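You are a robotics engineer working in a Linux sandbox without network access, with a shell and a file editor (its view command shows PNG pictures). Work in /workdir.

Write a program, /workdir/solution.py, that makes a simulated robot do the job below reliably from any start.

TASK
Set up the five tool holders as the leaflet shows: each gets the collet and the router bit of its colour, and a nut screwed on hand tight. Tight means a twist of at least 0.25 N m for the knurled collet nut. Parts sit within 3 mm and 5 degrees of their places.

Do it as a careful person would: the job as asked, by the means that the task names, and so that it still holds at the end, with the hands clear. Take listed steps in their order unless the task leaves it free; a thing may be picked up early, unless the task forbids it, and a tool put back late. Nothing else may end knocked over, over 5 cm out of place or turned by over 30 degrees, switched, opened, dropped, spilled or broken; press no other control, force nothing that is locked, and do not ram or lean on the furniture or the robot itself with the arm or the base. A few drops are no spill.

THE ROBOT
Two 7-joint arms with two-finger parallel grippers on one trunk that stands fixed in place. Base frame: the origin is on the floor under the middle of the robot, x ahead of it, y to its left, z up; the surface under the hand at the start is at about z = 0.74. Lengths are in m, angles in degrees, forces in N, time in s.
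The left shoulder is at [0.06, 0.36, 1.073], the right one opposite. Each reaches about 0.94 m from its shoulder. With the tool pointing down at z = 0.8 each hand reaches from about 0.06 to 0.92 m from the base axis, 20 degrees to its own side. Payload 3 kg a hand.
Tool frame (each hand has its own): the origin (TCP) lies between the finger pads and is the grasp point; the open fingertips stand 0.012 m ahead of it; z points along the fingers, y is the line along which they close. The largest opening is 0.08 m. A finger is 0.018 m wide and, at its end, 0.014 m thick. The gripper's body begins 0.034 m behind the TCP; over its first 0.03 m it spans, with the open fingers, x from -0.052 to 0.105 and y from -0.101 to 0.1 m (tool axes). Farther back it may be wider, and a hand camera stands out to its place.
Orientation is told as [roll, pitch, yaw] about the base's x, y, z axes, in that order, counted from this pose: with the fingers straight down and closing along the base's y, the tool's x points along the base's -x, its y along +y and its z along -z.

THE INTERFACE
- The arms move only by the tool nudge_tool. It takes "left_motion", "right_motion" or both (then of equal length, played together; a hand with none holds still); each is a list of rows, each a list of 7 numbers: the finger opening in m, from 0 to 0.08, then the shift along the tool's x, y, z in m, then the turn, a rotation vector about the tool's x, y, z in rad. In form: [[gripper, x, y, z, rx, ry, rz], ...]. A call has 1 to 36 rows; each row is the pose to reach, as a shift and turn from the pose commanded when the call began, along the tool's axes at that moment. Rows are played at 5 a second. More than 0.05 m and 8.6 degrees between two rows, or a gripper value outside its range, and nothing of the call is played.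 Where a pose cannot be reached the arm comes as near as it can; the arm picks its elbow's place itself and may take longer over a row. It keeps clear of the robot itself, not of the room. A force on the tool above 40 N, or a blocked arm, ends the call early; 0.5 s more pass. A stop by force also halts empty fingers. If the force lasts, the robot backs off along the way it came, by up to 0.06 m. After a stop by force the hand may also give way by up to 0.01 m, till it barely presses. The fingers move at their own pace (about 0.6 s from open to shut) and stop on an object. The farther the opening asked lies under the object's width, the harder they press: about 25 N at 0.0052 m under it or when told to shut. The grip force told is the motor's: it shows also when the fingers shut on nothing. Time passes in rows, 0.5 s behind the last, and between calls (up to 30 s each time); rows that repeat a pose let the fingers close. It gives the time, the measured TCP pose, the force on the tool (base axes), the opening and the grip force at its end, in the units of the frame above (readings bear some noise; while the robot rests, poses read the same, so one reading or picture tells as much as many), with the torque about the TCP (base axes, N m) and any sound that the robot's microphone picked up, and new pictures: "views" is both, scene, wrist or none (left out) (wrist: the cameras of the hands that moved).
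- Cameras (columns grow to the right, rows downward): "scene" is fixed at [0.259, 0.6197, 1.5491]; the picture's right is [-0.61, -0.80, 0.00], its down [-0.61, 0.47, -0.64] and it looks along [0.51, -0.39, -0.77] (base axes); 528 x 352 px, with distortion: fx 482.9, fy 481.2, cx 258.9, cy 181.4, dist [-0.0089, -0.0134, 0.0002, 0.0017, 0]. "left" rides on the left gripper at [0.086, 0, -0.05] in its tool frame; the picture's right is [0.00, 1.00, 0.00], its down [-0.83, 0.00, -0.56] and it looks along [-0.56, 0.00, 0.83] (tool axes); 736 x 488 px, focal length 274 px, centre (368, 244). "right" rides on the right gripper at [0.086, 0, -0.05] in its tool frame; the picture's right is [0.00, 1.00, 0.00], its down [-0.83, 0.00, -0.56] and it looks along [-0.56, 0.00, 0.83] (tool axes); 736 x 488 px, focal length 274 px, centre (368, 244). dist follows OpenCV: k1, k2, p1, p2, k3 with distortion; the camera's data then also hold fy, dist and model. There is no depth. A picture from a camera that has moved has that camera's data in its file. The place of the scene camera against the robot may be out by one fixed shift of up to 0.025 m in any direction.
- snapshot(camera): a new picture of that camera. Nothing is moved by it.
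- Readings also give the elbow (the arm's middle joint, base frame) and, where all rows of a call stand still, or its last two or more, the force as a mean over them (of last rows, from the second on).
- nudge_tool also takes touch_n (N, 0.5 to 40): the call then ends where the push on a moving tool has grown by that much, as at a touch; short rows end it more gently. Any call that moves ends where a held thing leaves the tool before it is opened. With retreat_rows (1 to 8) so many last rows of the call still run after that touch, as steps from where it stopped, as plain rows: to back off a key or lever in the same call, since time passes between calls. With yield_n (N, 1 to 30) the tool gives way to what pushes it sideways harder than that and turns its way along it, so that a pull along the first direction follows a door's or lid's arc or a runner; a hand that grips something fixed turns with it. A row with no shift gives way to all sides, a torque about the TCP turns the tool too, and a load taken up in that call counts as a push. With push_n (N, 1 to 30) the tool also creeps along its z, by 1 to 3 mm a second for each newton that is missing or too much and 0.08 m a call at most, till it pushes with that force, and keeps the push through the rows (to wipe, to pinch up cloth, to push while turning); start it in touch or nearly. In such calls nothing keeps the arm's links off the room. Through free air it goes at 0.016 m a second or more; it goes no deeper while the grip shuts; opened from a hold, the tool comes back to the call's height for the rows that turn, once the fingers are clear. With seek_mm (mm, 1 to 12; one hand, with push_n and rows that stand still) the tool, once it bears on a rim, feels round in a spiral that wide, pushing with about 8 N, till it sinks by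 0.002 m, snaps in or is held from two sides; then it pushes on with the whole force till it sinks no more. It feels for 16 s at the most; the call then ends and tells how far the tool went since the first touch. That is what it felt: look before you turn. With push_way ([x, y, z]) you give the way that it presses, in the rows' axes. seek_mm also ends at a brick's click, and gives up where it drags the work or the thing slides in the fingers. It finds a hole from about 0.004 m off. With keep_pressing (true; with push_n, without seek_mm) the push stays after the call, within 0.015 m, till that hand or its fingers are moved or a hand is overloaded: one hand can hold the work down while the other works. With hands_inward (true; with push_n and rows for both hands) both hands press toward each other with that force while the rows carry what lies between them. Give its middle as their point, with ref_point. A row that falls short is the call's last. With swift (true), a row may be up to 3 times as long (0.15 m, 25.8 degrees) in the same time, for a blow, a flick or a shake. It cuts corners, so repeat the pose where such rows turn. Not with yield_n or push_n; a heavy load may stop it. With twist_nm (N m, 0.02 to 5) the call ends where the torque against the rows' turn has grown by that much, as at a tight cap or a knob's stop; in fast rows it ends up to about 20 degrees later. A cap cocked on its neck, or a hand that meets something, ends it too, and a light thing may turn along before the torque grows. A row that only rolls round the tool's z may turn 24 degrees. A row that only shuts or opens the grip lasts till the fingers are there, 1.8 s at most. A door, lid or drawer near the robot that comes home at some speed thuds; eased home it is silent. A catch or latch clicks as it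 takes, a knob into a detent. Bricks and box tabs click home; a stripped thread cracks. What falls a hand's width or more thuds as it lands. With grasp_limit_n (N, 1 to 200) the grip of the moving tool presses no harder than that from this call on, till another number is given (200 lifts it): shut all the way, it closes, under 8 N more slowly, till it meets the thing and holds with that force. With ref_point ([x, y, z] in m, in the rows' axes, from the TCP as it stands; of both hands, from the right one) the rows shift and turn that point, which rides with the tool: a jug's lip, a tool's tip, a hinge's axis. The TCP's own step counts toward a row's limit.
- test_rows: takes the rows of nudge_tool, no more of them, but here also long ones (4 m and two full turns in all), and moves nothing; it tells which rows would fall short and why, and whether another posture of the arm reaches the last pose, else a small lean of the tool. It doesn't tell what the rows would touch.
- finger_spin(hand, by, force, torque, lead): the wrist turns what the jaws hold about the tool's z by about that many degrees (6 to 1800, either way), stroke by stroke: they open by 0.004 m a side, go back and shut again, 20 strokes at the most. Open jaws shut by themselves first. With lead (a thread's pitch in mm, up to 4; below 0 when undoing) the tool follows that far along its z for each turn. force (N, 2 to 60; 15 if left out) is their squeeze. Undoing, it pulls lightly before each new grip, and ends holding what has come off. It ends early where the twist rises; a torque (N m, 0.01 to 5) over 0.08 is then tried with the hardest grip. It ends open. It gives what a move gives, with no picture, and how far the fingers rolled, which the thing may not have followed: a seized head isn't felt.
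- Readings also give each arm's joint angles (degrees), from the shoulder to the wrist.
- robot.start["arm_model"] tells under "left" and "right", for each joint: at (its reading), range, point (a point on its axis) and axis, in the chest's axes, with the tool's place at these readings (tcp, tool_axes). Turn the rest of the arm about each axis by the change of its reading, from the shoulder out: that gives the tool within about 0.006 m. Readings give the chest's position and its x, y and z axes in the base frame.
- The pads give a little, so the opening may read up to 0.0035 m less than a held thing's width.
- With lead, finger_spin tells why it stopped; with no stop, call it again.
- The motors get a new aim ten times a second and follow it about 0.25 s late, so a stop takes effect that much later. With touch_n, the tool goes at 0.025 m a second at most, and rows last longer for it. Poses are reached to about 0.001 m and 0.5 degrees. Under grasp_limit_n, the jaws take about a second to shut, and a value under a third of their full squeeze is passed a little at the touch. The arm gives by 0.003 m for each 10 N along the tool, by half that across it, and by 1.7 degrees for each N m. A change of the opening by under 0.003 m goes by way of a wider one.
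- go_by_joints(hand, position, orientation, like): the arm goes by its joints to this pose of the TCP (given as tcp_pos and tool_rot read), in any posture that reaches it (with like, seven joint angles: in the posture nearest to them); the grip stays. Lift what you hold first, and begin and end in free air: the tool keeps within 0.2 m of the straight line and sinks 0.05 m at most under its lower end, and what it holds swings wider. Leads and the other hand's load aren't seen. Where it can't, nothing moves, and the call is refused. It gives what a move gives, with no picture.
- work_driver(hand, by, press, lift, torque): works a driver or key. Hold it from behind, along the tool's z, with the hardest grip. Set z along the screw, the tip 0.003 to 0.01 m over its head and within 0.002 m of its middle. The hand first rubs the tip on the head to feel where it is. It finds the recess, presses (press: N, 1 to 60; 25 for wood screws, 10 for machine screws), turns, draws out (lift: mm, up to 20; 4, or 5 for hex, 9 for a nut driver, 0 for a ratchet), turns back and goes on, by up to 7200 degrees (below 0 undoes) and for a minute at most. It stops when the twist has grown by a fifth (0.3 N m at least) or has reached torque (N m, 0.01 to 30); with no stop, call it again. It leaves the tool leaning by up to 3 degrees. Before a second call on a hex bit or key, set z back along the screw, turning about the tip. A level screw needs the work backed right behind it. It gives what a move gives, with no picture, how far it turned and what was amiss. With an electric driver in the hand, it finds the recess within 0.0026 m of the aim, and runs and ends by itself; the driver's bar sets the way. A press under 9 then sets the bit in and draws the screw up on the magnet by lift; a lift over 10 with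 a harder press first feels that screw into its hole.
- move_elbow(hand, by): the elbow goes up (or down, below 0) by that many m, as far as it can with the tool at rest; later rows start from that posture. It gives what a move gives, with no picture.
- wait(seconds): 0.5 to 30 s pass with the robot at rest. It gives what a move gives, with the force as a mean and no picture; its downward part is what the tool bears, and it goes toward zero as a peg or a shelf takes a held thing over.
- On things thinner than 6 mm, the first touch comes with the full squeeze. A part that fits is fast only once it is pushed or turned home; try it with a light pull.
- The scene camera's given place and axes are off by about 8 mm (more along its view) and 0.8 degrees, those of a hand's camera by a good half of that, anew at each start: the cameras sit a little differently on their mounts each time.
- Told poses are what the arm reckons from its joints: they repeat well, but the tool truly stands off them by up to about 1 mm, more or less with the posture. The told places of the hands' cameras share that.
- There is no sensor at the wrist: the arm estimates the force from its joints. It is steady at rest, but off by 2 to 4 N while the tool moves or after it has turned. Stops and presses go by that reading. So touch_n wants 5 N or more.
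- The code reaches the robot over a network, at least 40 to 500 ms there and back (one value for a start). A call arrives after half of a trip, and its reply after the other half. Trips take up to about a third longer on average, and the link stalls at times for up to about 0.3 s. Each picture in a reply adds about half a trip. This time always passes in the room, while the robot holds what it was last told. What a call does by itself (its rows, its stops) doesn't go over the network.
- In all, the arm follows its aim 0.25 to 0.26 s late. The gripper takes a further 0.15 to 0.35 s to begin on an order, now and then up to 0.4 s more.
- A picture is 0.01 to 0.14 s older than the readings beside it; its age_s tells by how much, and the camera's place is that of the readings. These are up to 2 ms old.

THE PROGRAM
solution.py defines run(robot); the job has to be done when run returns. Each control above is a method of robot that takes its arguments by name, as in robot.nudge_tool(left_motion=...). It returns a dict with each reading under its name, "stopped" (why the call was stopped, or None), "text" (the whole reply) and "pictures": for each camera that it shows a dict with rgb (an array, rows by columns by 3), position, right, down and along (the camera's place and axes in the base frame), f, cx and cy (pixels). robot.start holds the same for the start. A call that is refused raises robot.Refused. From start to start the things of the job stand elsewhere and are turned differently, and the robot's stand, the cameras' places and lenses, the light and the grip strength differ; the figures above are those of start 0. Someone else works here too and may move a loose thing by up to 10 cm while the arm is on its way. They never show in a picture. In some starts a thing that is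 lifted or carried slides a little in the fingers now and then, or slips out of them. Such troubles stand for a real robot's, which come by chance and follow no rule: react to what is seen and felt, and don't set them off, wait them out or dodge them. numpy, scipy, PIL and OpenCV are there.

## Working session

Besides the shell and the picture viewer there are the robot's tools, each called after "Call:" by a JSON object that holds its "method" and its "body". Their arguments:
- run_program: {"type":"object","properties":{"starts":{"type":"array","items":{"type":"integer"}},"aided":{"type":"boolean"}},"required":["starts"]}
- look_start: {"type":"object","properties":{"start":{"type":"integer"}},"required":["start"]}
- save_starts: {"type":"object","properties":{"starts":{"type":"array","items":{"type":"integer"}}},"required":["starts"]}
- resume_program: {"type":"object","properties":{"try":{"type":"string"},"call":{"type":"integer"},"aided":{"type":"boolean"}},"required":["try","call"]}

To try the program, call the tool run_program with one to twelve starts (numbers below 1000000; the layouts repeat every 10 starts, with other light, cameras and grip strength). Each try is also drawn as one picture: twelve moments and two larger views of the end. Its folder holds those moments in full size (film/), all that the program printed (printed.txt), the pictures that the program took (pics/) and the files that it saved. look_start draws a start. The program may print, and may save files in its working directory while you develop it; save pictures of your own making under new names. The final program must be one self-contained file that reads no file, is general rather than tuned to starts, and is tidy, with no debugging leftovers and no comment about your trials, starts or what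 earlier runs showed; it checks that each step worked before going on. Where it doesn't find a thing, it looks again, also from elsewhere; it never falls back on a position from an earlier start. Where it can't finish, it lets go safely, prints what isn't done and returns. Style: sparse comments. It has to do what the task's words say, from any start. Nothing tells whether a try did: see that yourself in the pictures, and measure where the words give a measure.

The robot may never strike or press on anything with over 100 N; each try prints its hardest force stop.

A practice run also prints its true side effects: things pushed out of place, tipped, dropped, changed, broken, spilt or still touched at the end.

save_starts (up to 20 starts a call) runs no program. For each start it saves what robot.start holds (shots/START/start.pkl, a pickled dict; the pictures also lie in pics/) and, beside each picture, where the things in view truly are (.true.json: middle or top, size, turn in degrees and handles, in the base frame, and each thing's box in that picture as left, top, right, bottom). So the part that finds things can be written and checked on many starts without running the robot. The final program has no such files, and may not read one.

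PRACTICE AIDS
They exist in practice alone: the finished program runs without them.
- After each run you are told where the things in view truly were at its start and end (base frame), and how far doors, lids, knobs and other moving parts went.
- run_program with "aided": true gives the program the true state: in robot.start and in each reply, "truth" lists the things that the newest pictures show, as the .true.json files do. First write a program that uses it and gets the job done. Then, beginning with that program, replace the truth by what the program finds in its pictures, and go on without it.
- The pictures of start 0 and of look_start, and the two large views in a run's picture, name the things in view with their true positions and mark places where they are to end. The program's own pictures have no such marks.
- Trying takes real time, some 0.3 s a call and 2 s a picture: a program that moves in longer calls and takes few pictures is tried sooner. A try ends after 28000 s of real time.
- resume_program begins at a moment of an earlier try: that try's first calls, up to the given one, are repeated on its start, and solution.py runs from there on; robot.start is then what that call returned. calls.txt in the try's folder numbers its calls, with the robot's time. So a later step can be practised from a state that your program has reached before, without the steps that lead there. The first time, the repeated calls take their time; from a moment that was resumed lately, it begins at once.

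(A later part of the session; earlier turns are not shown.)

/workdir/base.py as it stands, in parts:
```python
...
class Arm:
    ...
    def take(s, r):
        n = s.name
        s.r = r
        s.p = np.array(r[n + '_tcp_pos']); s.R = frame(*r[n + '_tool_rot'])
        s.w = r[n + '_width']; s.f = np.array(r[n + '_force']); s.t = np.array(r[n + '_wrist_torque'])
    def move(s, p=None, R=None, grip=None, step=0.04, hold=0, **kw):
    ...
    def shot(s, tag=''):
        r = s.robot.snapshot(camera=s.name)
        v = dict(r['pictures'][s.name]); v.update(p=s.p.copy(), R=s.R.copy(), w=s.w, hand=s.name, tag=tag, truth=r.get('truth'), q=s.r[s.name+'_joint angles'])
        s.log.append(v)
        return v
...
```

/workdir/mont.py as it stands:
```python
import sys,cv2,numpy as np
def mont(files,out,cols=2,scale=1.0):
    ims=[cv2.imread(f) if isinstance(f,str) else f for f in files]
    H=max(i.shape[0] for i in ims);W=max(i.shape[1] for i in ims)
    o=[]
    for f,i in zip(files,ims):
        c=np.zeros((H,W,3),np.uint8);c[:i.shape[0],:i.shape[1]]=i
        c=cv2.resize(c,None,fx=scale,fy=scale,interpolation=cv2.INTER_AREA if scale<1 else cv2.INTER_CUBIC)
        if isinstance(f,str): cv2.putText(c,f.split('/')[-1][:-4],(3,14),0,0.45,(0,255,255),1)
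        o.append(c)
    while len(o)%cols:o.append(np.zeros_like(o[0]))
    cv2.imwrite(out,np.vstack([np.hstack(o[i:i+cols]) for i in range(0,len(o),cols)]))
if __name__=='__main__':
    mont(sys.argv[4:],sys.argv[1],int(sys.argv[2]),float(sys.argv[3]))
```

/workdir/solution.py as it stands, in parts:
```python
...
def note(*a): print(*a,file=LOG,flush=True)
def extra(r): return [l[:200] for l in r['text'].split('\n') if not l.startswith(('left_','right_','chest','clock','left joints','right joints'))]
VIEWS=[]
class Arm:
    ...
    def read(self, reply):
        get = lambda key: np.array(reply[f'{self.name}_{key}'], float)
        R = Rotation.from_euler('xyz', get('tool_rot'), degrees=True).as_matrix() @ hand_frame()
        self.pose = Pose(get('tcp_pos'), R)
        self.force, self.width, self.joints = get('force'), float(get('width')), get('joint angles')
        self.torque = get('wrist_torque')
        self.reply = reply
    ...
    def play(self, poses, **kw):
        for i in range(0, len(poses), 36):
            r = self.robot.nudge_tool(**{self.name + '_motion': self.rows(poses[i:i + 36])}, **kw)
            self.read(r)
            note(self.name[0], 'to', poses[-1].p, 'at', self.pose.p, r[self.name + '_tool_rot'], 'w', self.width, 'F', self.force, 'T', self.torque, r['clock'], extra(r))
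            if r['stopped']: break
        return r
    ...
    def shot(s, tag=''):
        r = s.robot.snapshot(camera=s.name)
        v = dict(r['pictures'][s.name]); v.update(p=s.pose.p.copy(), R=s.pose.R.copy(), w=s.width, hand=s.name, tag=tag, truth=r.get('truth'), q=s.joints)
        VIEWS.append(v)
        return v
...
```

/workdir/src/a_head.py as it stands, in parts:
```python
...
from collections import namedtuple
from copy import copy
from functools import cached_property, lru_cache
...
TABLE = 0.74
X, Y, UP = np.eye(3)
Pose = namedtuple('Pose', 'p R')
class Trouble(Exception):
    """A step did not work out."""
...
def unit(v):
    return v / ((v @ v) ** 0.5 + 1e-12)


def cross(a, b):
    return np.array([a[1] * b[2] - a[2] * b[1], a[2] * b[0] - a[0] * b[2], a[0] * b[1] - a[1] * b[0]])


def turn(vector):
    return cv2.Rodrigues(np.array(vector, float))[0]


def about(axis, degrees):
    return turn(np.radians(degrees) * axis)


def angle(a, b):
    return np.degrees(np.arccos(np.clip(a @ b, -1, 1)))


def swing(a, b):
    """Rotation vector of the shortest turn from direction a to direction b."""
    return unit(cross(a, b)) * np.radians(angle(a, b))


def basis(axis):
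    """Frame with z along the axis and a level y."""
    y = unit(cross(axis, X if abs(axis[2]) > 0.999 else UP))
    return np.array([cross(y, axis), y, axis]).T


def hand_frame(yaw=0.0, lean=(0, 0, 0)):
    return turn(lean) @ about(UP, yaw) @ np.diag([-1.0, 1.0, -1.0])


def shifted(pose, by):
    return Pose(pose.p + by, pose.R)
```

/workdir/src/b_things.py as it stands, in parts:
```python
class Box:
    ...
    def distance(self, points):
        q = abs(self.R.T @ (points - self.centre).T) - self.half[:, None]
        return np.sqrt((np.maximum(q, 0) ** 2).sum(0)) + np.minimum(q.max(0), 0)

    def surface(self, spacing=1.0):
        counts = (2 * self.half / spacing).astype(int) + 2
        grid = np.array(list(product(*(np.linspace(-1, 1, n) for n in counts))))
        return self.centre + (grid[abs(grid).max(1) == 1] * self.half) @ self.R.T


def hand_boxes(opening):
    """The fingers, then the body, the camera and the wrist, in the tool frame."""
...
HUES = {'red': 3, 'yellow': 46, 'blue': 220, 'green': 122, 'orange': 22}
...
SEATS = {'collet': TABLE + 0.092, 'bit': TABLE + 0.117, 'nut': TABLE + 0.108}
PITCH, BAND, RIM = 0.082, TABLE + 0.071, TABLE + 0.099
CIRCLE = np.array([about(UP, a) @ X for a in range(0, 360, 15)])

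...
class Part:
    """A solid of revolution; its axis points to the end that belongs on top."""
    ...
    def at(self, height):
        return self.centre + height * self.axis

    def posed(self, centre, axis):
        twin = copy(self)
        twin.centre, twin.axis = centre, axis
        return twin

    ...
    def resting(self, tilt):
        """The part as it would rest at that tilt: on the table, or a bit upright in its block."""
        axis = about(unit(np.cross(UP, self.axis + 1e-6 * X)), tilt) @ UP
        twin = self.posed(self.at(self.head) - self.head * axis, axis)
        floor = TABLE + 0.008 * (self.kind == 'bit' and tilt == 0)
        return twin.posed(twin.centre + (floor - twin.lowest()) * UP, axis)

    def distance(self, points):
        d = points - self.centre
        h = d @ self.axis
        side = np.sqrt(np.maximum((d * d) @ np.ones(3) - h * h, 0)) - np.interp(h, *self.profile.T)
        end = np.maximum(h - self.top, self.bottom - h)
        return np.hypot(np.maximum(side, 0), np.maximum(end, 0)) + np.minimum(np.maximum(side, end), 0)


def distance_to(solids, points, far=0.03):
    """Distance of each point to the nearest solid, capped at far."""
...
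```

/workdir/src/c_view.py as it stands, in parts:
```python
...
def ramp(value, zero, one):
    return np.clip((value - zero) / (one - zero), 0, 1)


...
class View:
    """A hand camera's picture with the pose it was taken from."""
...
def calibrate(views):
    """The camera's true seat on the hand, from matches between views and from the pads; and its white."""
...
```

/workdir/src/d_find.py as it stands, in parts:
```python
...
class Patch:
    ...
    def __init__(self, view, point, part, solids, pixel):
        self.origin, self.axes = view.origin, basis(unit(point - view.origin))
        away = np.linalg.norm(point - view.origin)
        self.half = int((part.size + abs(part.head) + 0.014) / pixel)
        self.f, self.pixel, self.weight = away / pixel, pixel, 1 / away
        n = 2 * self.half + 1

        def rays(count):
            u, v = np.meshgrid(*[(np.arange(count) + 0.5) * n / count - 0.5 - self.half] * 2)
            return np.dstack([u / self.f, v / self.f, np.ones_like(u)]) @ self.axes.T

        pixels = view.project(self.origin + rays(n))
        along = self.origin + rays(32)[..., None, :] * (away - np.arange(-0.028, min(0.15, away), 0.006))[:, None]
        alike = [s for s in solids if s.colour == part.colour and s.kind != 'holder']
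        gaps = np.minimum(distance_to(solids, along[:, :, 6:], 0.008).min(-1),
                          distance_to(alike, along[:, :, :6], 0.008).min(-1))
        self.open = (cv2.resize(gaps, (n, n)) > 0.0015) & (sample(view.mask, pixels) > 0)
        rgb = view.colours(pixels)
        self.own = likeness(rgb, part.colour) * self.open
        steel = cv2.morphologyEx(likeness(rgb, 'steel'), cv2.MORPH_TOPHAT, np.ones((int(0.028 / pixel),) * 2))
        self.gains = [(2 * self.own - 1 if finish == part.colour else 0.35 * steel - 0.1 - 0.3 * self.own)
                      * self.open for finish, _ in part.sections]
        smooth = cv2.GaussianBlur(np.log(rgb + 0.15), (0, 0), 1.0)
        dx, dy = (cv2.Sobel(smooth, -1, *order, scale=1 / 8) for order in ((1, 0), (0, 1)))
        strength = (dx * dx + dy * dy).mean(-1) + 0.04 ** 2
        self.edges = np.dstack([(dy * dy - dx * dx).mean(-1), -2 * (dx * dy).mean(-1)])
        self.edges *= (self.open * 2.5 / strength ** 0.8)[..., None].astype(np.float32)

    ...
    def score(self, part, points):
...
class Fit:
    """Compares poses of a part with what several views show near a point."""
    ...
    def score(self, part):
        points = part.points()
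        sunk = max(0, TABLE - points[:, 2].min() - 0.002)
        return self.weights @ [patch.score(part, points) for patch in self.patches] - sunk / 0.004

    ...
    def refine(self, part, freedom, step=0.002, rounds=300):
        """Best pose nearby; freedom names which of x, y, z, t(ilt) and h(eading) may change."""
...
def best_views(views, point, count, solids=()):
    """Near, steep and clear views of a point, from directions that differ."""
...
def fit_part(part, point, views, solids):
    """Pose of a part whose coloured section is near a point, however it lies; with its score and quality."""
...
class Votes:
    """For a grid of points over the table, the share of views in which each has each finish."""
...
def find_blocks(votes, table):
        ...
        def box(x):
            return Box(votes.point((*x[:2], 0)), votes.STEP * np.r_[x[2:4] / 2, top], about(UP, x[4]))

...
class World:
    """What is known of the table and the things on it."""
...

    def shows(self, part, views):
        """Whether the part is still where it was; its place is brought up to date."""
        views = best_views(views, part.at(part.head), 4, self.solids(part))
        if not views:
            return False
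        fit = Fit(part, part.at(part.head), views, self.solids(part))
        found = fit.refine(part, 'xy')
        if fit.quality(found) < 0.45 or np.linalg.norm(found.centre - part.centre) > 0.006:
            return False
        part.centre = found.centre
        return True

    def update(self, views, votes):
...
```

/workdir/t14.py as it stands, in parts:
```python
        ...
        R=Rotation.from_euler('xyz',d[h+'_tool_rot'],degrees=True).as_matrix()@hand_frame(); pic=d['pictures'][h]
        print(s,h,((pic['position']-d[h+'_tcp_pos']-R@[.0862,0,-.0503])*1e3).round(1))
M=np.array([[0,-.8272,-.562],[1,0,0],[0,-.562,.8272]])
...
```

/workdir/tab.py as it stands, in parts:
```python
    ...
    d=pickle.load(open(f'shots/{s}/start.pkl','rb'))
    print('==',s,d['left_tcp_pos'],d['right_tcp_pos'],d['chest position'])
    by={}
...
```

```bash
cd /workdir && python - <<'EOF'
s=open('src/d_find.py').read()
s=s.replace("if s.colour == part.colour and s.kind != 'holder']","if s.colour == part.colour and (s.kind != 'holder' or point[2] < RIM - 0.005)]")
s=s.replace("np.r_[x[2:4] / 2, top]","np.r_[x[2:4] / 2, top + 0.5]")
s=s.replace('''    def shows(self, part, views):
        """Whether the part is still where it was; its place is brought up to date."""
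        views = best_views(views, part.at(part.head), 4, self.solids(part))
        if not views:
            return False
        fit = Fit(part, part.at(part.head), views, self.solids(part))
        found = fit.refine(part, 'xy')
        if fit.quality(found) < 0.45 or np.linalg.norm(found.centre - part.centre) > 0.006:
            return False
        part.centre = found.centre
        return True
''','''    def fitted(self, kind, holder):
        return next((p for p in self.parts if p.kind == kind and p.holder is holder), None)

    def shows(self, part, views, freedom='xy', within=0.006):
        """Whether the part is still where it was; its place is brought up to date."""
        views = best_views(views, part.at(part.head), 4, self.rack)
        if not views:
            return False
        fit = Fit(part, part.at(part.head), views, self.solids(part))
        found = fit.refine(part, freedom)
        if fit.quality(found) < 0.4 or np.linalg.norm(found.centre - part.centre) > within:
            return False
        if part.kind == 'nut' and fit.score(found) < fit.score(found.posed(found.centre, -found.axis)):
            return False
        part.centre, part.axis = found.centre, found.axis
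        return True
''')
open('src/d_find.py','w').write(s)
EOF
cat > src/e_arm.py <<'EOF'


# The arms

OPEN = 0.08
Cloud = namedtuple('Cloud', 'points margins')


@lru_cache(None)
def hand_cloud(opening):
    """Points on the hand, and the gap that each has to keep."""
    boxes = hand_boxes(opening)
    fingers = np.vstack([box.surface(0.005) for box in boxes[:6]])
    body = np.vstack([box.surface(0.008) for box in boxes[6:12]] + [box.surface(0.016) for box in boxes[12:]])
    return Cloud(np.vstack([fingers, body]), np.repeat([0.0012, 0.004], [len(fingers), len(body)]))


class Arm:
    def __init__(self, robot, name):
        self.robot, self.name, self.side = robot, name, 1 if name == 'left' else -1
        self.shoulder = robot.start['chest position'] + np.array([0.06, 0.36 * self.side, 0])
        self.home = Pose(np.array([0.48, 0.52 * self.side, TABLE + 0.3]), hand_frame())
        self.mount, self.white, self.grip, self.held_width = np.zeros(6), np.ones(3), OPEN, 0
        self.read(robot.start)

    def read(self, reply):
        def value(key):
            return np.array(reply[f'{self.name}_{key}'], float)

        R = Rotation.from_euler('xyz', value('tool_rot'), degrees=True).as_matrix() @ hand_frame()
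        self.pose, self.width = Pose(value('tcp_pos'), R), float(value('width'))
        self.force, self.torque = value('force'), value('wrist_torque')
        return reply

    def bearing(self, point):
        return np.degrees(np.arctan2(*(point - self.shoulder)[1::-1]))

    def split(self, pose):
        """Place, lean and yaw of a pose; the yaw is the one within the last joint's range."""
        lean = swing(-UP, pose.R[:, 2])
        x, y, _ = turn(-lean) @ pose.R[:, 1]
        middle = self.bearing(pose.p) - 45 * self.side
        return np.r_[pose.p, lean, middle + (np.degrees(np.arctan2(-x, y)) - middle + 180) % 360 - 180]

    def overreach(self, pose):
        """How much too far from the shoulder the wrist would be."""
        z = pose.R[:, 2]
        way = pose.p - 0.2104 * z - self.shoulder
        return np.hypot(way @ z, np.linalg.norm(cross(way, z)) - 0.088) - 0.705

    def effort(self, pose):
        if self.overreach(pose) > 0:
            return np.inf
        twist = (self.split(pose)[6] - self.bearing(pose.p)) * self.side
        if not -195 < twist < 105:
            return np.inf
        return abs(twist) / 250 + (angle(pose.R[:, 2], -UP) / 60) ** 2 + ramp(self.overreach(pose), -0.02, 0)

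    def within_reach(self, pose):
        while self.overreach(pose) > 0:
            pose = shifted(pose, 0.003 * unit((self.shoulder - pose.p) * [1, 1, 0]))
        return pose

    def between(self, a, b, step=0.04, degrees=7.5):
        u, v = self.split(a), self.split(b)
        d = v - u
        count = max(np.linalg.norm(d[:3]) / step, (np.degrees(np.linalg.norm(d[3:6])) + abs(d[6])) / degrees)
        return [Pose(w[:3], hand_frame(w[6], w[3:6])) for w in np.linspace(u, v, int(count) + 2)[1:]]

    def rows(self, poses):
        p, R = self.pose
        rows = [np.r_[self.grip, R.T @ (q.p - p), Rotation.from_matrix(R.T @ q.R).as_rotvec()] for q in poses]
        return {f'{self.name}_motion': np.array(rows).tolist()}

    def reaches(self, pose):
        above = self.within_reach(shifted(pose, 0.06 * UP))
        reply = self.robot.test_rows(**self.rows(self.between(self.pose, above, 0.1, 20) + [pose]))
        return 'short' not in reply['text']

    def play(self, poses, **options):
        """Goes through the poses; tells why the arm stopped early, if it did."""
        for i in range(0, len(poses), 22):
            stopped = self.read(self.robot.nudge_tool(**self.rows(poses[i:i + 22]), **options))['stopped']
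            if self.held_width and self.width < self.held_width / 2:
                self.held_width = 0
                raise Trouble('the part slipped out of the fingers')
            if stopped:
                return stopped

    def move(self, *poses, step=0.04):
        """A move through free air."""
        stopped = self.play([q for a, b in zip((self.pose, *poses), poses) for q in self.between(a, b, step)])
        if stopped or np.linalg.norm(self.pose.p - poses[-1].p) > 0.01:
            raise Trouble(stopped or f'the {self.name} arm fell short')

    def feel(self, pose, force=7, step=0.004):
        """A slow move that ends at a touch; tells whether there was one."""
        return bool(self.play(self.between(self.pose, pose, step), touch_n=force))

    def stay(self, rows=1, **options):
        return self.read(self.robot.nudge_tool(**{f'{self.name}_motion': [[self.grip] + [0] * 6] * rows}, **options))

    def set_grip(self, opening):
        self.grip, self.held_width = opening, 0
        self.stay(2)

    def look(self):
        view = View(self.stay(views='wrist')['pictures'][self.name], self.pose, self.width)
        view.place(self.mount)
        view.white = self.white
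        return view

    def travel(self, goal, solids, load=np.zeros((0, 3)), vias=()):
        """Goes up, across and down to the goal, or as near above it as keeps hand and load clear."""
        points = np.vstack([hand_cloud(round(max(self.width, self.grip), 2)).points[::2], load])
        corners = np.array([self.pose.p, *vias, goal.p])[:, :2]
        lengths = np.r_[0, np.cumsum(np.linalg.norm(np.diff(corners, axis=0), axis=1) + 1e-6)]
        turning = [self.pose] + self.between(self.pose, Pose(self.pose.p + lengths[-1] * UP, self.pose.R), 0.015)
        count = max(len(turning), len(self.between(self.pose, goal, 1.0, 6)) + 1)
        poses = []
        for w, way in zip(np.linspace(self.split(self.pose), self.split(goal), count),
                          np.linspace(0, lengths[-1], count)):
            z = min(self.pose.p[2], goal.p[2]) if len(load) and 0 < way < lengths[-1] else w[2]
            pose = Pose(np.r_[[np.interp(way, lengths, c) for c in corners.T], z], hand_frame(w[6], w[3:6]))
            poses.append(self.lifted(pose, points, solids))
        heights = ndimage.maximum_filter1d([pose.p[2] for pose in poses], 3)
        heights = np.minimum(np.maximum.accumulate(heights), np.maximum.accumulate(heights[::-1])[::-1])
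        route = [self.within_reach(shifted(pose, (z - pose.p[2]) * UP)) for pose, z in zip(poses, heights)]
        self.move(route[0], *route, route[-1], poses[-1], step=0.025)

    def lifted(self, pose, points, solids):
        while True:
            pose = self.within_reach(pose)
            cloud = pose.p + points @ pose.R.T
            missing = max(TABLE + 0.03 - cloud[:, 2].min(), 0.015 - distance_to(solids, cloud, 0.015).min())
            if missing < 0.001 or pose.p[2] > TABLE + 0.35:
                return pose
            pose = shifted(pose, max(missing, 0.006) * UP)

    def park(self, solids):
        self.travel(self.home, solids)
        with suppress(self.robot.Refused):
            self.read(self.robot.go_by_joints(hand=self.name, position=self.home.p.tolist(), orientation=[0, 0, 0],
                                              like=[10 * self.side, -10, 10 * self.side, 130, 0, 60, 20 * self.side]))
EOF
cat > src/f_plan.py <<'EOF'


# Choosing how to move a part

Grasp = namedtuple('Grasp', 'cost pose opening')
Stance = namedtuple('Stance', 'cost pose')
Move = namedtuple('Move', 'cost arm grasp pick place goal')
NO_STANCE = Stance(np.inf, None)
GRIP_HEIGHTS = {'collet': {0.016: 0, 0.003: 1}, 'bit': {0.024: 0, 0.036: 0.7}, 'nut': {0.015: 0, 0.005: 0, -0.008: 1}}
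RELEASE_GAPS = {'collet': (0.005, 0.009), 'bit': (0.001, 0.01, 0.02), 'nut': (0.001, 0.005, 0.01)}


def cheapest(options):
    return min(options, key=lambda option: option.cost, default=None)


@lru_cache(None)
def grasps_for(kind, colour):
    """Poses of the hand in a part's frame, the plainest first."""
    part, grasps = Part(kind, colour, np.zeros(3)), []
    pitches = [0, 180] + [s * a for a in range(10, 180, 10) for s in (1, -1)]
    for (height, cost), pitch, aside in product(GRIP_HEIGHTS[kind].items(), pitches, (0, .003, .006, .0085, .011)):
        R = about(Y, pitch) @ hand_frame()
        if not aside or 30 <= abs(pitch) <= 150:
            grasps.append((cost + abs(pitch) / 60 + 120 * aside,
                           Pose(height * UP + aside * np.sign(pitch) * X, R), 2 * part.radius))
    if kind != 'bit':
        grasps += [(3, Pose(np.zeros(3), about(X, roll)), part.top - part.bottom) for roll in (90, -90)]
    return sorted((Grasp(cost + extra, pose, round(width + room, 3)) for cost, pose, width in grasps
                   for room, extra in ((0.022, 0), (0.01, 0.8))), key=lambda grasp: grasp.cost)


def seat_of(part, holder):
    seat = part.posed(np.r_[holder.centre[:2], SEATS[part.kind]], UP)
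    seat.holder = holder
    return seat


class Planner:
    """Finds an arm and a grasp that take a part to its holder, or else to a better place on the table."""

    def __init__(self, arms, world, part):
        self.arms, self.world, self.part = arms, world, part
        self.solids, self.stances, self.refused = world.solids(part), {}, []

    def is_refused(self, arm, pose):
        return any(arm is other and np.linalg.norm(pose.p - bad.p) < 0.025 and abs(pose.R - bad.R).max() < 0.1
                   for other, bad in self.refused)

    def stance(self, arm, grasp, part):
        """The best turn of a grasp about the part's axis."""
        key = arm.name, id(grasp), *part.centre, *part.axis
        known = self.stances.get(key)
        if not known or known.pose and self.is_refused(arm, known.pose):
            known = self.stances[key] = self.find_stance(arm, grasp, part)
        return known

    def find_stance(self, arm, grasp, part):
        cloud, options, best = hand_cloud(grasp.opening), [], NO_STANCE
        if (part.distance(part.centre + (grasp.pose.p + cloud.points @ grasp.pose.R.T) @ basis(part.axis).T)
                < cloud.margins).any():
            return best
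        gaps = (0,) if part is self.part else RELEASE_GAPS[part.kind] if part.holder else (0.002,)
        frames = basis(part.axis) @ SPINS
        for frame, gap in product(frames[frames[:, 2] @ grasp.pose.R[:, 2] < -0.3], gaps):
            pose = Pose(part.centre + frame @ grasp.pose.p + gap * UP, frame @ grasp.pose.R)
            if (pose.p[2] + cloud.points @ pose.R[2] - cloud.margins).min() > TABLE and not self.is_refused(arm, pose):
                options.append(Stance(arm.effort(pose) + 50 * gap, pose))
        for cost, pose in sorted(options, key=lambda option: option.cost):
            if cost >= best.cost:
                break
            slack = (distance_to(self.solids, pose.p + cloud.points @ pose.R.T, 0.012) / cloud.margins).min()
            if slack > 1:
                best = cheapest([best, Stance(cost + 0.8 * ramp(slack, 3, 1), pose)])
        return best

    def move(self, start, goal):
        best = None
        for grasp, arm in product(grasps_for(start.kind, start.colour), self.arms):
            if best and grasp.cost >= best.cost:
                break
            if self.stance(arm, grasp, start if start is self.part else goal).pose:
                pick, place = self.stance(arm, grasp, start), self.stance(arm, grasp, goal)
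                cost = grasp.cost + pick.cost + place.cost
                if cost < (best.cost if best else np.inf):
                    best = Move(cost, arm, grasp, pick.pose, place.pose, goal)
        return best

    def checked_move(self, start, goal):
        while move := self.move(start, goal):
            short = [(move.arm, pose) for pose in (move.pick, move.place) if not move.arm.reaches(pose)]
            if not short:
                return move
            self.refused += short

    def free_spots(self, holder):
        """Roomy places on the table, near the part, its holder and the middle of the robot."""
        grid = np.mgrid[0.5:0.9:0.015, -0.6:0.7:0.015, :1].reshape(3, -1).T + (TABLE + 0.015) * UP
        room = np.minimum(distance_to(self.solids, grid, 0.09), -self.world.mat.distance(grid))
        cost = (np.linalg.norm(grid - self.part.centre, axis=1) + np.linalg.norm(grid - holder.centre, axis=1)
                + np.max([np.linalg.norm(grid - arm.shoulder, axis=1) for arm in self.arms], 0) - 12 * room)
        cost[room < 0.05] = np.inf
        for _ in range(4):
            spot = grid[cost.argmin()]
            if cost.min() < np.inf:
                yield spot
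            cost[np.linalg.norm(grid - spot, axis=1) < 0.09] = np.inf

    def rests(self, holder):
        """Poses in which the part could be set down on the way, the most upright first."""
        tilts = {'collet': (0, 82, 108, 180), 'bit': (88,), 'nut': (0, 90, 100, 180)}[self.part.kind]
        for tilt, spot in product(tilts, list(self.free_spots(holder))):
            for heading in (180, 150, 210, 0, 90, 270) if tilt % 180 else (0,):
                rest = self.part.posed(spot, about(UP, heading) @ X).resting(tilt)
                rest.centre[:2] = spot[:2]
                yield rest

    def plan(self, holder):
        seat = seat_of(self.part, holder)
        direct, fallbacks = self.checked_move(self.part, seat), []
        if direct:
            return direct
        for rest in self.rests(holder):
            if self.move(self.part, rest):
                fallbacks.append(rest)
                if self.checked_move(rest, seat) and (move := self.checked_move(self.part, rest)):
                    return move
        for rest in fallbacks:
            differs = np.linalg.norm(rest.centre - self.part.centre) > 0.04 or angle(rest.axis, self.part.axis) > 45
            if differs and (move := self.checked_move(self.part, rest)):
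                return move
        raise Trouble(f'no hand can get at the {self.part}')
EOF
cat > src/g_job.py <<'EOF'


# The job

# x, y towards the arm's own side, yaw, outward lean
SURVEY = [(.60, .55, 0, 0), (.62, .30, 0, -15), (.60, .05, 0, 0), (.70, .10, 60, 0), (.72, .45, 85, 0),
          (.70, .15, -80, 0), (.75, .58, -90, 0), (.82, .55, -165, 20), (.82, .30, -180, 20), (.80, .08, -180, 20)]
ENTERED = {'collet': 0.016, 'bit': 0.024, 'nut': 0.01}


class Job:
    def __init__(self, robot):
        self.arms, self.world = [Arm(robot, 'left'), Arm(robot, 'right')], None

    def solids(self, but=None):
        return self.world.solids(but) if self.world else []

    def sweep(self, arm, round_):
        """Views from above the whole table; each round looks from other places."""
        dx, dy, _ = 0.04 * (round_ > 0) * CIRCLE[7 * round_ % 24]
        views = []
        arm.grip = OPEN
        for x, y, yaw, lean in SURVEY:
            pose = Pose(np.array([x + dx / 2, y * arm.side + dy, TABLE + 0.26]),
                        hand_frame(yaw * arm.side, -np.radians(lean) * Y))
            arm.move(arm.lifted(pose, hand_cloud(OPEN).points, self.solids()))
            views.append(arm.look())
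        arm.park(self.solids())
        return views

    def first_survey(self):
        self.arms[1].move(self.arms[1].home)
        views = {arm: [] for arm in self.arms}
        for round_ in range(3):
            for arm in self.arms:
                views[arm] += self.sweep(arm, round_)
                arm.mount, arm.white, _ = calibrate(views[arm])
                for view in views[arm]:
                    view.place(arm.mount)
                    view.white = arm.white
            with suppress(Trouble):
                self.world = World(sum(views.values(), []))
                return
        raise Trouble('the holders were not found')

    def survey(self, round_):
        views = [view for arm in self.arms for view in self.sweep(arm, round_)]
        self.world.update(views, Votes(views))

    def examine(self, part):
        """Close views from all round tell how a fallen part lies."""
        point, views = part.at(part.head), []
        arm = min(self.arms, key=lambda a: np.linalg.norm(a.shoulder - point))
        arm.grip = OPEN
        for twist in (80, 0, -90, -175):
            R = hand_frame(arm.bearing(point) + twist * arm.side)
            arm.travel(Pose(point + 0.09 * UP - 0.02 * R[:, 0], R), self.solids())
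            views.append(arm.look())
        arm.park(self.solids())
        found, _, quality = fit_part(part, point, views, self.solids(part))
        if quality < 0.42:
            self.world.parts.remove(part)
            raise Trouble(f'the {part} is not where it was seen')
        part.centre, part.axis = found.centre, found.axis

    def pick(self, part, move):
        """Takes hold of a part after a last look at it; tells its pose in the hand."""
        arm, before = move.arm, part.at(part.head)
        arm.grip = OPEN
        arm.travel(shifted(move.pick, -0.06 * move.pick.R[:, 2]), self.solids())
        if not self.world.shows(part, [arm.look()]):
            self.world.parts.remove(part)
            raise Trouble(f'the {part} is not where it was seen')
        pose = shifted(move.pick, part.at(part.head) - before)
        arm.grip = move.grasp.opening
        arm.travel(pose, self.solids())
        if arm.feel(pose):
            if arm.pose.p[2] > pose.p[2] + 0.004:
                raise Trouble(f'the hand met something on its way to the {part}')
            arm.move(shifted(arm.pose, 0.001 * UP))
        in_hand = part.posed((part.centre - arm.pose.p) @ arm.pose.R * [1, 0, 1], part.axis @ move.pick.R)
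        arm.set_grip(0)
        if not 0.3 * move.grasp.opening < arm.width < move.grasp.opening - 0.005:
            raise Trouble(f'the {part} was missed')
        arm.held_width = arm.width
        return in_hand

    def carry(self, part, move, in_hand):
        """Brings a part above its goal, beside the rack rather than along its top; tells the hand's final pose."""
        arm, goal, solids = move.arm, move.goal, self.solids(part)
        planned = (part.centre - move.pick.p) @ move.pick.R
        pose = Pose(goal.centre - move.place.R @ in_hand.centre, move.place.R)
        rings = in_hand.points()
        load = np.vstack([rings[:-24] + w * (rings[24:] - rings[:-24]) for w in np.linspace(0, 1, 6)])
        rack, vias = self.world.rack[0], []
        start, end = (np.array([arm.pose.p, pose.p]) - rack.centre) @ rack.R
        lane = 0.09 if start[0] > 0.03 else -0.09
        if goal.holder:
            entry = np.clip(start[1], -rack.half[1] - 0.02, rack.half[1] + 0.02)
            vias = [rack.centre + rack.R @ (lane, y, 0) for y in (entry, end[1])][int(abs(start[0]) > 0.09):]
        collet = self.world.fitted('collet', goal.holder) if goal.holder else None
        if collet:
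            rise = 0.06 if part.kind == 'bit' else 0.085
            arm.travel(shifted(pose, pose.R[:, 2] * rise / pose.R[2, 2]), solids, load, vias)
            vias, seen = [], copy(collet)
            held = part.posed(arm.pose.p + arm.pose.R @ in_hand.centre, arm.pose.R @ in_hand.axis)
            part.centre, part.axis = held.centre, held.axis
            if self.world.shows(collet, [arm.look()], within=0.004):
                pose = shifted(pose, (collet.centre - goal.centre) * [1, 1, 0])
        arm.travel(pose, solids, load, vias)
        return pose

    def put(self, part, move, pose):
        arm, goal = move.arm, move.goal
        gap = max(0, move.place.p[2] - pose.p[2]) - 0.003
        arm.feel(shifted(pose, gap * UP))
        if goal.holder and arm.pose.p[2] - pose.p[2] > ENTERED[part.kind]:
            arm.stay(2, push_n=10, seek_mm=8, push_way=(-arm.pose.R[2]).tolist())
            if arm.pose.p[2] - pose.p[2] > ENTERED[part.kind]:
                raise Trouble(f'the {part} did not go in')
        arm.set_grip(move.grasp.opening)
        part.centre, part.axis, part.holder = goal.centre, goal.axis, goal.holder
        arm.travel(shifted(pose, -0.07 * pose.R[:, 2]), self.solids())
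        arm.set_grip(OPEN)
        if not self.world.shows(part, [arm.look()]):
            self.world.parts.remove(part)
            raise Trouble(f'the {part} did not stay where it was put')

    def transfer(self, part, holder):
        if part.tilt() > 1 or abs(part.resting(0).centre - part.centre).max() > 0.005:
            self.examine(part)
        move = Planner(self.arms, self.world, part).plan(holder)
        in_hand = self.pick(part, move)
        self.put(part, move, self.carry(part, move, in_hand))
        move.arm.park(self.solids())

    def recover(self, round_):
        for arm in self.arms:
            arm.set_grip(min(OPEN, max(arm.grip, arm.width + 0.01)))
            arm.park(self.solids())
        self.survey(round_)

    def fit(self, kind, holder):
        for attempt in range(6):
            if self.world.fitted(kind, holder):
                return
            loose = [p for p in self.world.parts
                     if p.kind == kind and not p.holder and p.colour in ('black', holder.colour)]
            try:
                if not loose:
                    raise Trouble(f'no {kind} was found for the {holder}')
                self.transfer(min(loose, key=lambda p: p.centre[1]), holder)
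            except Trouble:
                self.recover(attempt)

    def run(self):
        self.first_survey()
        for kind in ('collet', 'bit'):
            for holder in self.world.holders:
                self.fit(kind, holder)


def run(robot):
    Job(robot).run()
EOF
python - <<'EOF'
s=open('/workdir/src/a_head.py').read()
s=s.replace("from copy import copy","from contextlib import suppress\nfrom copy import copy")
open('/workdir/src/a_head.py','w').write(s)
s=open('/workdir/src/b_things.py').read()
s=s.replace("CIRCLE = np.array([about(UP, a) @ X for a in range(0, 360, 15)])","SPINS = np.array([about(UP, a) for a in range(0, 360, 15)])\nCIRCLE = SPINS @ X")
open('/workdir/src/b_things.py','w').write(s)
EOF
cat > tail.py <<'EOF'


# ---- practice-only tracing ----
import pickle, time, functools, traceback
np.set_printoptions(precision=4, suppress=True, linewidth=200)
LOG=open('log.txt','w'); T0=time.time(); VIEWS=[]; STATE={'n':0,'clock':0,'truth':[]}
def note(*a): print(*a,file=LOG,flush=True)
def extra(r): return [l[:220] for l in r['text'].split('\n') if not l.startswith(('left_','right_','chest','clock','left joints','right joints','picture','views'))]
def brief(a):
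    if isinstance(a,Part): return f'<{a} {a.centre} t{a.tilt():.0f} h{np.degrees(np.arctan2(a.axis[1],a.axis[0])):.0f}>'
    if isinstance(a,Pose): return f'{a.p}{Rotation.from_matrix(a.R@hand_frame()).as_euler("xyz",True).round()}'
    if isinstance(a,Move): return f'Move({a.cost:.1f} {a.arm.name} g{brief(a.grasp.pose)} o{a.grasp.opening} pick{brief(a.pick)} place{brief(a.place)} {brief(a.goal)})'
    if isinstance(a,Arm): return a.name
    if isinstance(a,(list,tuple)): return '['+', '.join(brief(x) for x in a[:4])+']'
    if isinstance(a,(View,Votes)): return 'v'
    if isinstance(a,float): return f'{a:.4g}'
    return str(a)[:80]
def trace(cls,*names,args=True):
    for name in names:
        if not hasattr(cls,name): continue
        def make(f,name=name):
            def g(self,*a,**k):
                t=time.time()
                note(f'> {name}',*(map(brief,a) if args else ()),f'[call {STATE["n"]} clock {STATE["clock"]} real {t-T0:.0f}]')
                try: r=f(self,*a,**k)
                except Trouble as e: note(f'! {name} TROUBLE {e}'); raise
                if r is not None: note(f'< {name}',brief(r),f'{time.time()-t:.0f}s')
                return r
            return g
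        setattr(cls,name,make(getattr(cls,name)))
def true_near(part):
    c=[t for t in STATE['truth'] if t['name'].endswith(part.kind)]
    if not c: return ''
    t=min(c,key=lambda t:np.linalg.norm(t['centre']-part.centre)); return f"err {((part.centre-t['centre'])*1e3).round(1)} t{t['tilt']} y{t['yaw']}"
_shows=World.shows
def shows(self,part,views,*a,**k):
    b=part.centre.copy(); r=_shows(self,part,views,*a,**k)
    if len(views)<5 or not r: note('  shows',r,brief(part),'moved',((part.centre-b)*1e3).round(1),'q',STATE.get('q'),true_near(part),'view',len(VIEWS)-1)
    return r
World.shows=shows
_q=Fit.quality
def quality(self,p): STATE['q']=q=round(float(_q(self,p)),2); return q
Fit.quality=quality
_update=World.update
def update(self,*a):
    old=list(self.parts); _update(self,*a)
    note('  found',*[brief(p) for p in self.parts if p not in old and (old or p.tilt()>1)],'missing',[(c,self.missing(c)) for c in (*HUES,'black') if self.missing(c)])
World.update=update
_look=Arm.look
def look(self):
    v=_look(self); VIEWS.append(dict(v.picture,p=v.pose.p,R=v.pose.R,w=v.opening,hand=self.name,truth=STATE['truth'],call=STATE['n'])); return v
Arm.look=look
trace(Job,'survey','examine','transfer','recover','screw','tighten','dislodge','inspect','put_back'); trace(Job,'pick','carry','put',args=False); trace(Planner,'plan',args=False)
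class Spy:
    def __init__(s,robot): s.robot=robot; s.start=robot.start; s.Refused=robot.Refused
    def __getattr__(s,name):
        def f(**k):
            k=HOOK(s.robot,name,k)
            try: r=getattr(s.robot,name)(**k)
            except s.Refused as e: note('   REFUSED',name,str(e)[:200]); raise
            STATE['n']+=1; STATE['clock']=r.get('clock',STATE['clock'])
            if r.get('pictures'): STATE['truth']=r.get('truth') or []
            h=k.get('hand') or ('left' if 'left_motion' in k else 'right'); o={a:b for a,b in k.items() if a in('touch_n','seek_mm','twist_nm','push_n')}
            if name=='test_rows':
                if 'short' in r['text'] or STATE.setdefault('tr',STATE['n'])==STATE['n']: note('    test',h[0],r['text'][-260:].replace('\n',' | '))
            elif h+'_tcp_pos' in r: note('   ' if o or r['stopped'] else '    .',STATE['n'],h[0],o or '',r[h+'_tcp_pos'],r[h+'_tool_rot'],'w',r[h+'_width'],'F',r[h+'_force'],*(['T',r[h+'_wrist_torque']] if o else ['q',np.round(r[h+'_joint angles']).astype(int)]),*([] if 'views' in k else extra(r)))
            return r
        return f
def HOOK(robot,name,k): return k
def save(job):
    pickle.dump(dict(views=VIEWS,cal={a.name:(a.mount,a.white) for a in job.arms},world=job.world and {k:[dict(vars(x),cls=type(x).__name__,holder=getattr(getattr(x,'holder',None),'colour',None)) for x in v] if isinstance(v,list) and k in('holders','rack','others','parts') else vars(v) if k=='mat' else v for k,v in vars(job.world).items()}),open('state.pkl','wb'))
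def restore(job,path):
    d=pickle.load(open(path,'rb'))
    for a in job.arms: a.mount,a.white=d['cal'][a.name]
    w=job.world=World.__new__(World)
    def mk(x):
        c={'Part':Part}.get(x.pop('cls','Box'),Box); o=c.__new__(c); vars(o).update(x); return o
    for k,v in d['world'].items(): setattr(w,k,[mk(x) for x in v] if k in('holders','rack','others','parts') else mk(v) if k=='mat' else v)
    for p in w.parts: p.holder=next((h for h in w.holders if h.colour==p.holder),None)
    return d
def main(job): job.run()
def run(robot):
    job=Job(Spy(robot))
    try: main(job)
    except Exception: note(traceback.format_exc()); raise
    finally: note('END real',round(time.time()-T0),'clock',STATE['clock'],'calls',STATE['n']); save(job)
EOF
cat > build.sh <<'EOF'
#!/bin/sh
# usage: build.sh [extra files appended after the tracing tail]; build.sh final
cd /workdir
if [ "$1" = final ]; then cat src/[a-z]_*.py > solution.py; else cat src/[a-z]_*.py tail.py "$@" > solution.py; fi
python -m py_compile solution.py && wc -l solution.py
EOF
chmod +x build.sh; ./build.sh; python - <<'EOF'
import pickle
d=pickle.load(open('/workdir/shots/3/start.pkl','rb'))
for h in ('left','right'): print(d['arm_model'][h]['range'],d['arm_model'][h]['axis'][0],d[h+'_tcp_pos'],d[h+'_joint angles'])
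EOF
```

```text
1212 solution.py
[[-164.0, 164.0], [-99.0, 99.0], [-164.0, 164.0], [6.0, 174.0], [-164.0, 164.0], [-33.0, 179.0], [-209.0, 119.0]] [0.0, 0.0, -1.0] [0.5384, 0.3225, 1.0569] [-0.3, -10.6, 4.6, 132.8, 1.0, 57.9, 3.7]
[[-164.0, 164.0], [-99.0, 99.0], [-164.0, 164.0], [6.0, 174.0], [-164.0, 164.0], [-33.0, 179.0], [-209.0, 119.0]] [0.0, 0.0, 1.0] [0.5064, -0.1654, 1.0262] [18.4, -7.2, 5.1, 133.9, 0.9, 53.3, 23.0]
```

```bash
cd /workdir && export OPENBLAS_NUM_THREADS=1; sed -i 's/like=\[10 \* self.side, -10, 10 \* self.side, 130, 0, 60, 20 \* self.side\]/like=[-21, -5, 0, 130, 0, 55, -21]/' src/e_arm.py; sed -i 's/\[a-d\]_/[a-z]_/' dev.py; mkdir -p w; cp /tmp/w2*.pkl w/
cat >> dev.py <<'EOF'
class Fake:
    start=pickle.load(open('/workdir/shots/3/start.pkl','rb')); Refused=KeyError; n=0
    def test_rows(s,**k): s.n+=1; return {'text':''}
def brief(a):
    if isinstance(a,Part): return f'<{a} {a.centre.round(3)} t{a.tilt():.0f} h{np.degrees(np.arctan2(a.axis[1],a.axis[0])):.0f}>'
    if isinstance(a,Move):
        f=lambda p:f'(t{angle(p.R[:,2],-UP):.0f} y{a.arm.split(p)[6]:.0f})'
        g=a.grasp.pose
        return f'{a.cost:.1f} {a.arm.name[0]} g{(g.p*1e3)[::2]} b{np.degrees(np.arctan2(-g.R[0,2],-g.R[2,2])):.0f} o{a.grasp.opening} {f(a.pick)} {f(a.place)} '+('' if a.goal.holder else brief(a.goal))
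EOF
cat > t20.py <<'EOF'
from dev import *
F=Fake(); arms=[Arm(F,'left'),Arm(F,'right')]
for s in sys.argv[1:]:
    W=pickle.load(open(f'w/w{s}.pkl','rb')); print('==',s)
    for kind in ('collet','bit','nut'):
        for h in W.holders:
            loose=[p for p in W.parts if p.kind==kind and not p.holder and p.colour in ('black',h.colour)]
            if not loose: continue
            p=min(loose,key=lambda p:p.centre[1])
            for i in range(4):
                t=time.time()
                try: m=Planner(arms,W,p).plan(h)
                except Trouble as e: print(brief(p),'FAIL',round(time.time()-t,1)); W.parts.remove(p); break
                if s.endswith('1') and s==sys.argv[1] or m.cost>1.5 or i or not m.goal.holder: print(brief(p),brief(m),round(time.time()-t,1))
                p.centre,p.axis,p.holder=m.goal.centre,m.goal.axis,m.goal.holder
                if p.holder: break
EOF
timeout 550 python t20.py 20_1 21_1 23_1 28_1 > /tmp/a.txt 2>&1 & timeout 550 python -u t20.py 20_2 22_2 29_2 > /tmp/b.txt 2>&1; wait; cat /tmp/a.txt /tmp/b.txt
```

```text
== 20_1
<orange collet [0.605 0.236 0.76 ] t0 h0> 0.3 l g[ 0. 16.] b-0 o0.053 (t0 y-15) (t0 y-30)  0.2
<green collet [0.833 0.533 0.76 ] t0 h0> 0.5 l g[ 0. 16.] b-10 o0.053 (t10 y15) (t10 y-30)  0.2
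<blue collet [0.812 0.301 0.76 ] t0 h0> 0.8 l g[ 0. 16.] b-0 o0.053 (t0 y-150) (t0 y-15)  0.4
<yellow collet [0.562 0.397 0.76 ] t0 h0> 0.3 l g[ 0. 16.] b-0 o0.053 (t0 y0) (t0 y-15)  0.1
<red collet [0.837 0.173 0.76 ] t0 h0> 1.2 l g[ 0. 16.] b10 o0.053 (t10 y-180) (t10 y0)  0.6
<orange bit [ 0.779 -0.125  0.793] t0 h0> 0.1 r g[ 0. 24.] b-0 o0.042 (t0 y15) (t0 y30)  0.1
<green bit [ 0.648 -0.118  0.793] t0 h0> 0.1 l g[ 0. 24.] b-0 o0.042 (t0 y-45) (t0 y-30)  0.1
<blue bit [ 0.604 -0.115  0.793] t0 h0> 0.1 l g[ 0. 24.] b-0 o0.041 (t0 y-45) (t0 y-15)  0.1
<yellow bit [ 0.735 -0.122  0.793] t0 h0> 1.4 l g[ 0. 24.] b-20 o0.036 (t20 y-45) (t20 y-15)  2.1
<red bit [ 0.692 -0.12   0.793] t0 h0> 0.4 l g[ 0. 24.] b-10 o0.034 (t10 y-60) (t10 y0)  0.3
<black nut [ 0.724 -0.261  0.753] t0 h0> 1.2 r g[ 0. 15.] b-0 o0.072 (t0 y15) (t0 y30)  4.9
<black nut [ 0.86  -0.139  0.753] t0 h0> 2.2 r g[ 0. 15.] b-20 o0.072 (t20 y30) (t20 y45)  4.2
<black nut [0.846 0.056 0.753] t0 h0> FAIL 2.7
<black nut [0.656 0.136 0.753] t0 h0> 1.8 l g[ 0. 15.] b-20 o0.072 (t20 y-15) (t20 y-45)  9.3
<black nut [0.677 0.555 0.753] t0 h0> 1.2 l g[ 0. 15.] b-0 o0.072 (t0 y15) (t0 y0)  7.1
== 21_1
<orange collet [0.721 0.364 0.762] t40 h96> 1.6 l g[ 0. 16.] b-10 o0.053 (t30 y96) (t10 y-30)  0.8
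<blue collet [0.791 0.062 0.76 ] t0 h0> FAIL 4.4
<black nut [ 0.868 -0.042  0.753] t0 h0> FAIL 2.2
<black nut [0.868 0.161 0.753] t0 h0> 2.6 l g[ 0. 15.] b-20 o0.072 (t20 y-45) (t20 y-45)  5.8
== 23_1
<yellow collet [0.901 0.359 0.76 ] t0 h0> 2.2 l g[ 0. 16.] b30 o0.053 (t30 y-165) (t30 y60)  1.4
<yellow bit [ 0.752 -0.178  0.793] t0 h0> 2.8 l g[ 0. 36.] b-30 o0.036 (t30 y-30) (t30 y-15)  5.2
<black nut [0.622 0.02  0.753] t0 h0> 1.9 r g[ 0. 15.] b-20 o0.072 (t20 y30) (t20 y30)  8.8
<black nut [0.876 0.142 0.753] t0 h0> FAIL 1.9
<black nut [0.887 0.291 0.753] t0 h0> 3.3 l g[ 0. 15.] b20 o0.072 (t20 y-180) (t20 y-90)  2.0
== 28_1
<red collet [0.915 0.217 0.76 ] t0 h0> 2.2 l g[ 0. 16.] b-30 o0.053 (t30 y-15) (t30 y-15)  1.0
<black nut [ 0.652 -0.199  0.753] t0 h0> 1.7 r g[ 0. 15.] b-0 o0.072 (t0 y0) (t0 y30)  9.7
<black nut [ 0.817 -0.134  0.753] t0 h0> 2.8 r g[ 0. 15.] b10 o0.072 (t10 y180) (t10 y-45)  2.5
<black nut [0.858 0.013 0.753] t0 h0> FAIL 1.9
<black nut [0.869 0.129 0.753] t0 h0> 2.9 l g[ 0. 15.] b-30 o0.072 (t30 y-45) (t30 y-15)  3.5
== 20_2
<orange collet [0.616 0.423 0.754] t82 h172> 3.4 l g[11. 16.] b80 o0.053 (t15 y-10) (t2 y0) <orange collet [0.605 0.315 0.754] t82 h180> 8.6
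<orange collet [0.605 0.315 0.754] t82 h180> 2.6 l g[ 0. 16.] b-40 o0.053 (t42 y-180) (t40 y-30)  1.7
<yellow collet [0.607 0.211 0.754] t82 h22> 4.1 l g[-8.5 16. ] b-70 o0.053 (t19 y18) (t70 y0)  2.5
<green bit [ 0.552 -0.059  0.749] t88 h149> 3.4 r g[-8.5 24. ] b-40 o0.042 (t48 y149) (t40 y0)  2.6
<yellow bit [0.655 0.005 0.747] t88 h-123> 4.4 l g[-11.  24.] b-60 o0.036 (t28 y-123) (t60 y-15)  1.4
<red bit [0.551 0.209 0.746] t88 h155> 3.9 l g[-11.  24.] b-40 o0.034 (t48 y-205) (t40 y0)  1.6
<black nut [ 0.86  -0.139  0.753] t0 h0> 2.2 r g[ 0. 15.] b-20 o0.072 (t20 y30) (t20 y45)  4.0
<black nut [0.846 0.056 0.753] t0 h0> FAIL 2.4
<black nut [0.656 0.136 0.753] t0 h0> 1.8 l g[ 0. 15.] b-20 o0.072 (t20 y-15) (t20 y15)  7.1
== 22_2
<blue collet [0.665 0.22  0.754] t82 h127> FAIL 1.6
<green bit [ 0.709 -0.016  0.802] t105 h-144> FAIL 11.3
<blue bit [0.565 0.03  0.749] t88 h-78> 3.7 l g[-6. 24.] b-70 o0.041 (t18 y-78) (t70 y-15)  1.6
<red bit [ 0.667 -0.065  0.746] t92 h-109> 7.4 l g[-11.  36.] b-70 o0.022 (t22 y-109) (t70 y0)  1.0
<black nut [ 0.658 -0.004  0.753] t0 h0> 2.8 l g[-8.5 15. ] b-30 o0.072 (t30 y15) (t30 y-60)  12.9
<black nut [0.67  0.056 0.765] t90 h1> 4.2 l g[ 0. -8.] b-110 o0.072 (t20 y1) (t20 y0) <black nut [ 0.605 -0.015  0.765] t90 h0> 41.1
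<black nut [ 0.605 -0.015  0.765] t90 h0> 5.2 l g[-11.   5.] b-70 o0.072 (t25 y-3) (t70 y-15)  5.7
<black nut [0.59  0.09  0.753] t180 h0> 5.8 r g[ 3. -8.] b150 o0.072 (t30 y45) (t60 y180) <black nut [0.605 0.09  0.765] t90 h0> 34.5
<black nut [0.605 0.09  0.765] t90 h0> 4.9 l g[-6.  5.] b-70 o0.072 (t20 y0) (t70 y0)  5.8
<black nut [0.642 0.189 0.753] t180 h0> 5.9 l g[ 3. -8.] b150 o0.072 (t30 y-15) (t60 y-180) <black nut [0.605 0.18  0.765] t90 h0> 21.8
<black nut [0.605 0.18  0.765] t90 h0> 3.8 l g[ 0. -8.] b-70 o0.072 (t20 y0) (t70 y-15)  3.1
== 29_2
<blue collet [0.637 0.37  0.754] t82 h-179> 2.6 l g[ 0. 16.] b-40 o0.053 (t42 y-179) (t40 y-15)  1.6
<green bit [ 0.674 -0.008  0.749] t88 h-73> 5.1 r g[-6. 36.] b-70 o0.042 (t18 y-73) (t70 y0)  1.0
<blue bit [ 0.628 -0.047  0.749] t88 h-135> FAIL 1.0
<yellow bit [ 0.658 -0.066  0.747] t88 h-162> FAIL 1.0
<red bit [0.546 0.044 0.746] t88 h165> 3.8 l g[-11.  24.] b-40 o0.034 (t48 y-195) (t40 y0)  1.0
<black nut [0.869 0.035 0.753] t0 h0> FAIL 1.5
```

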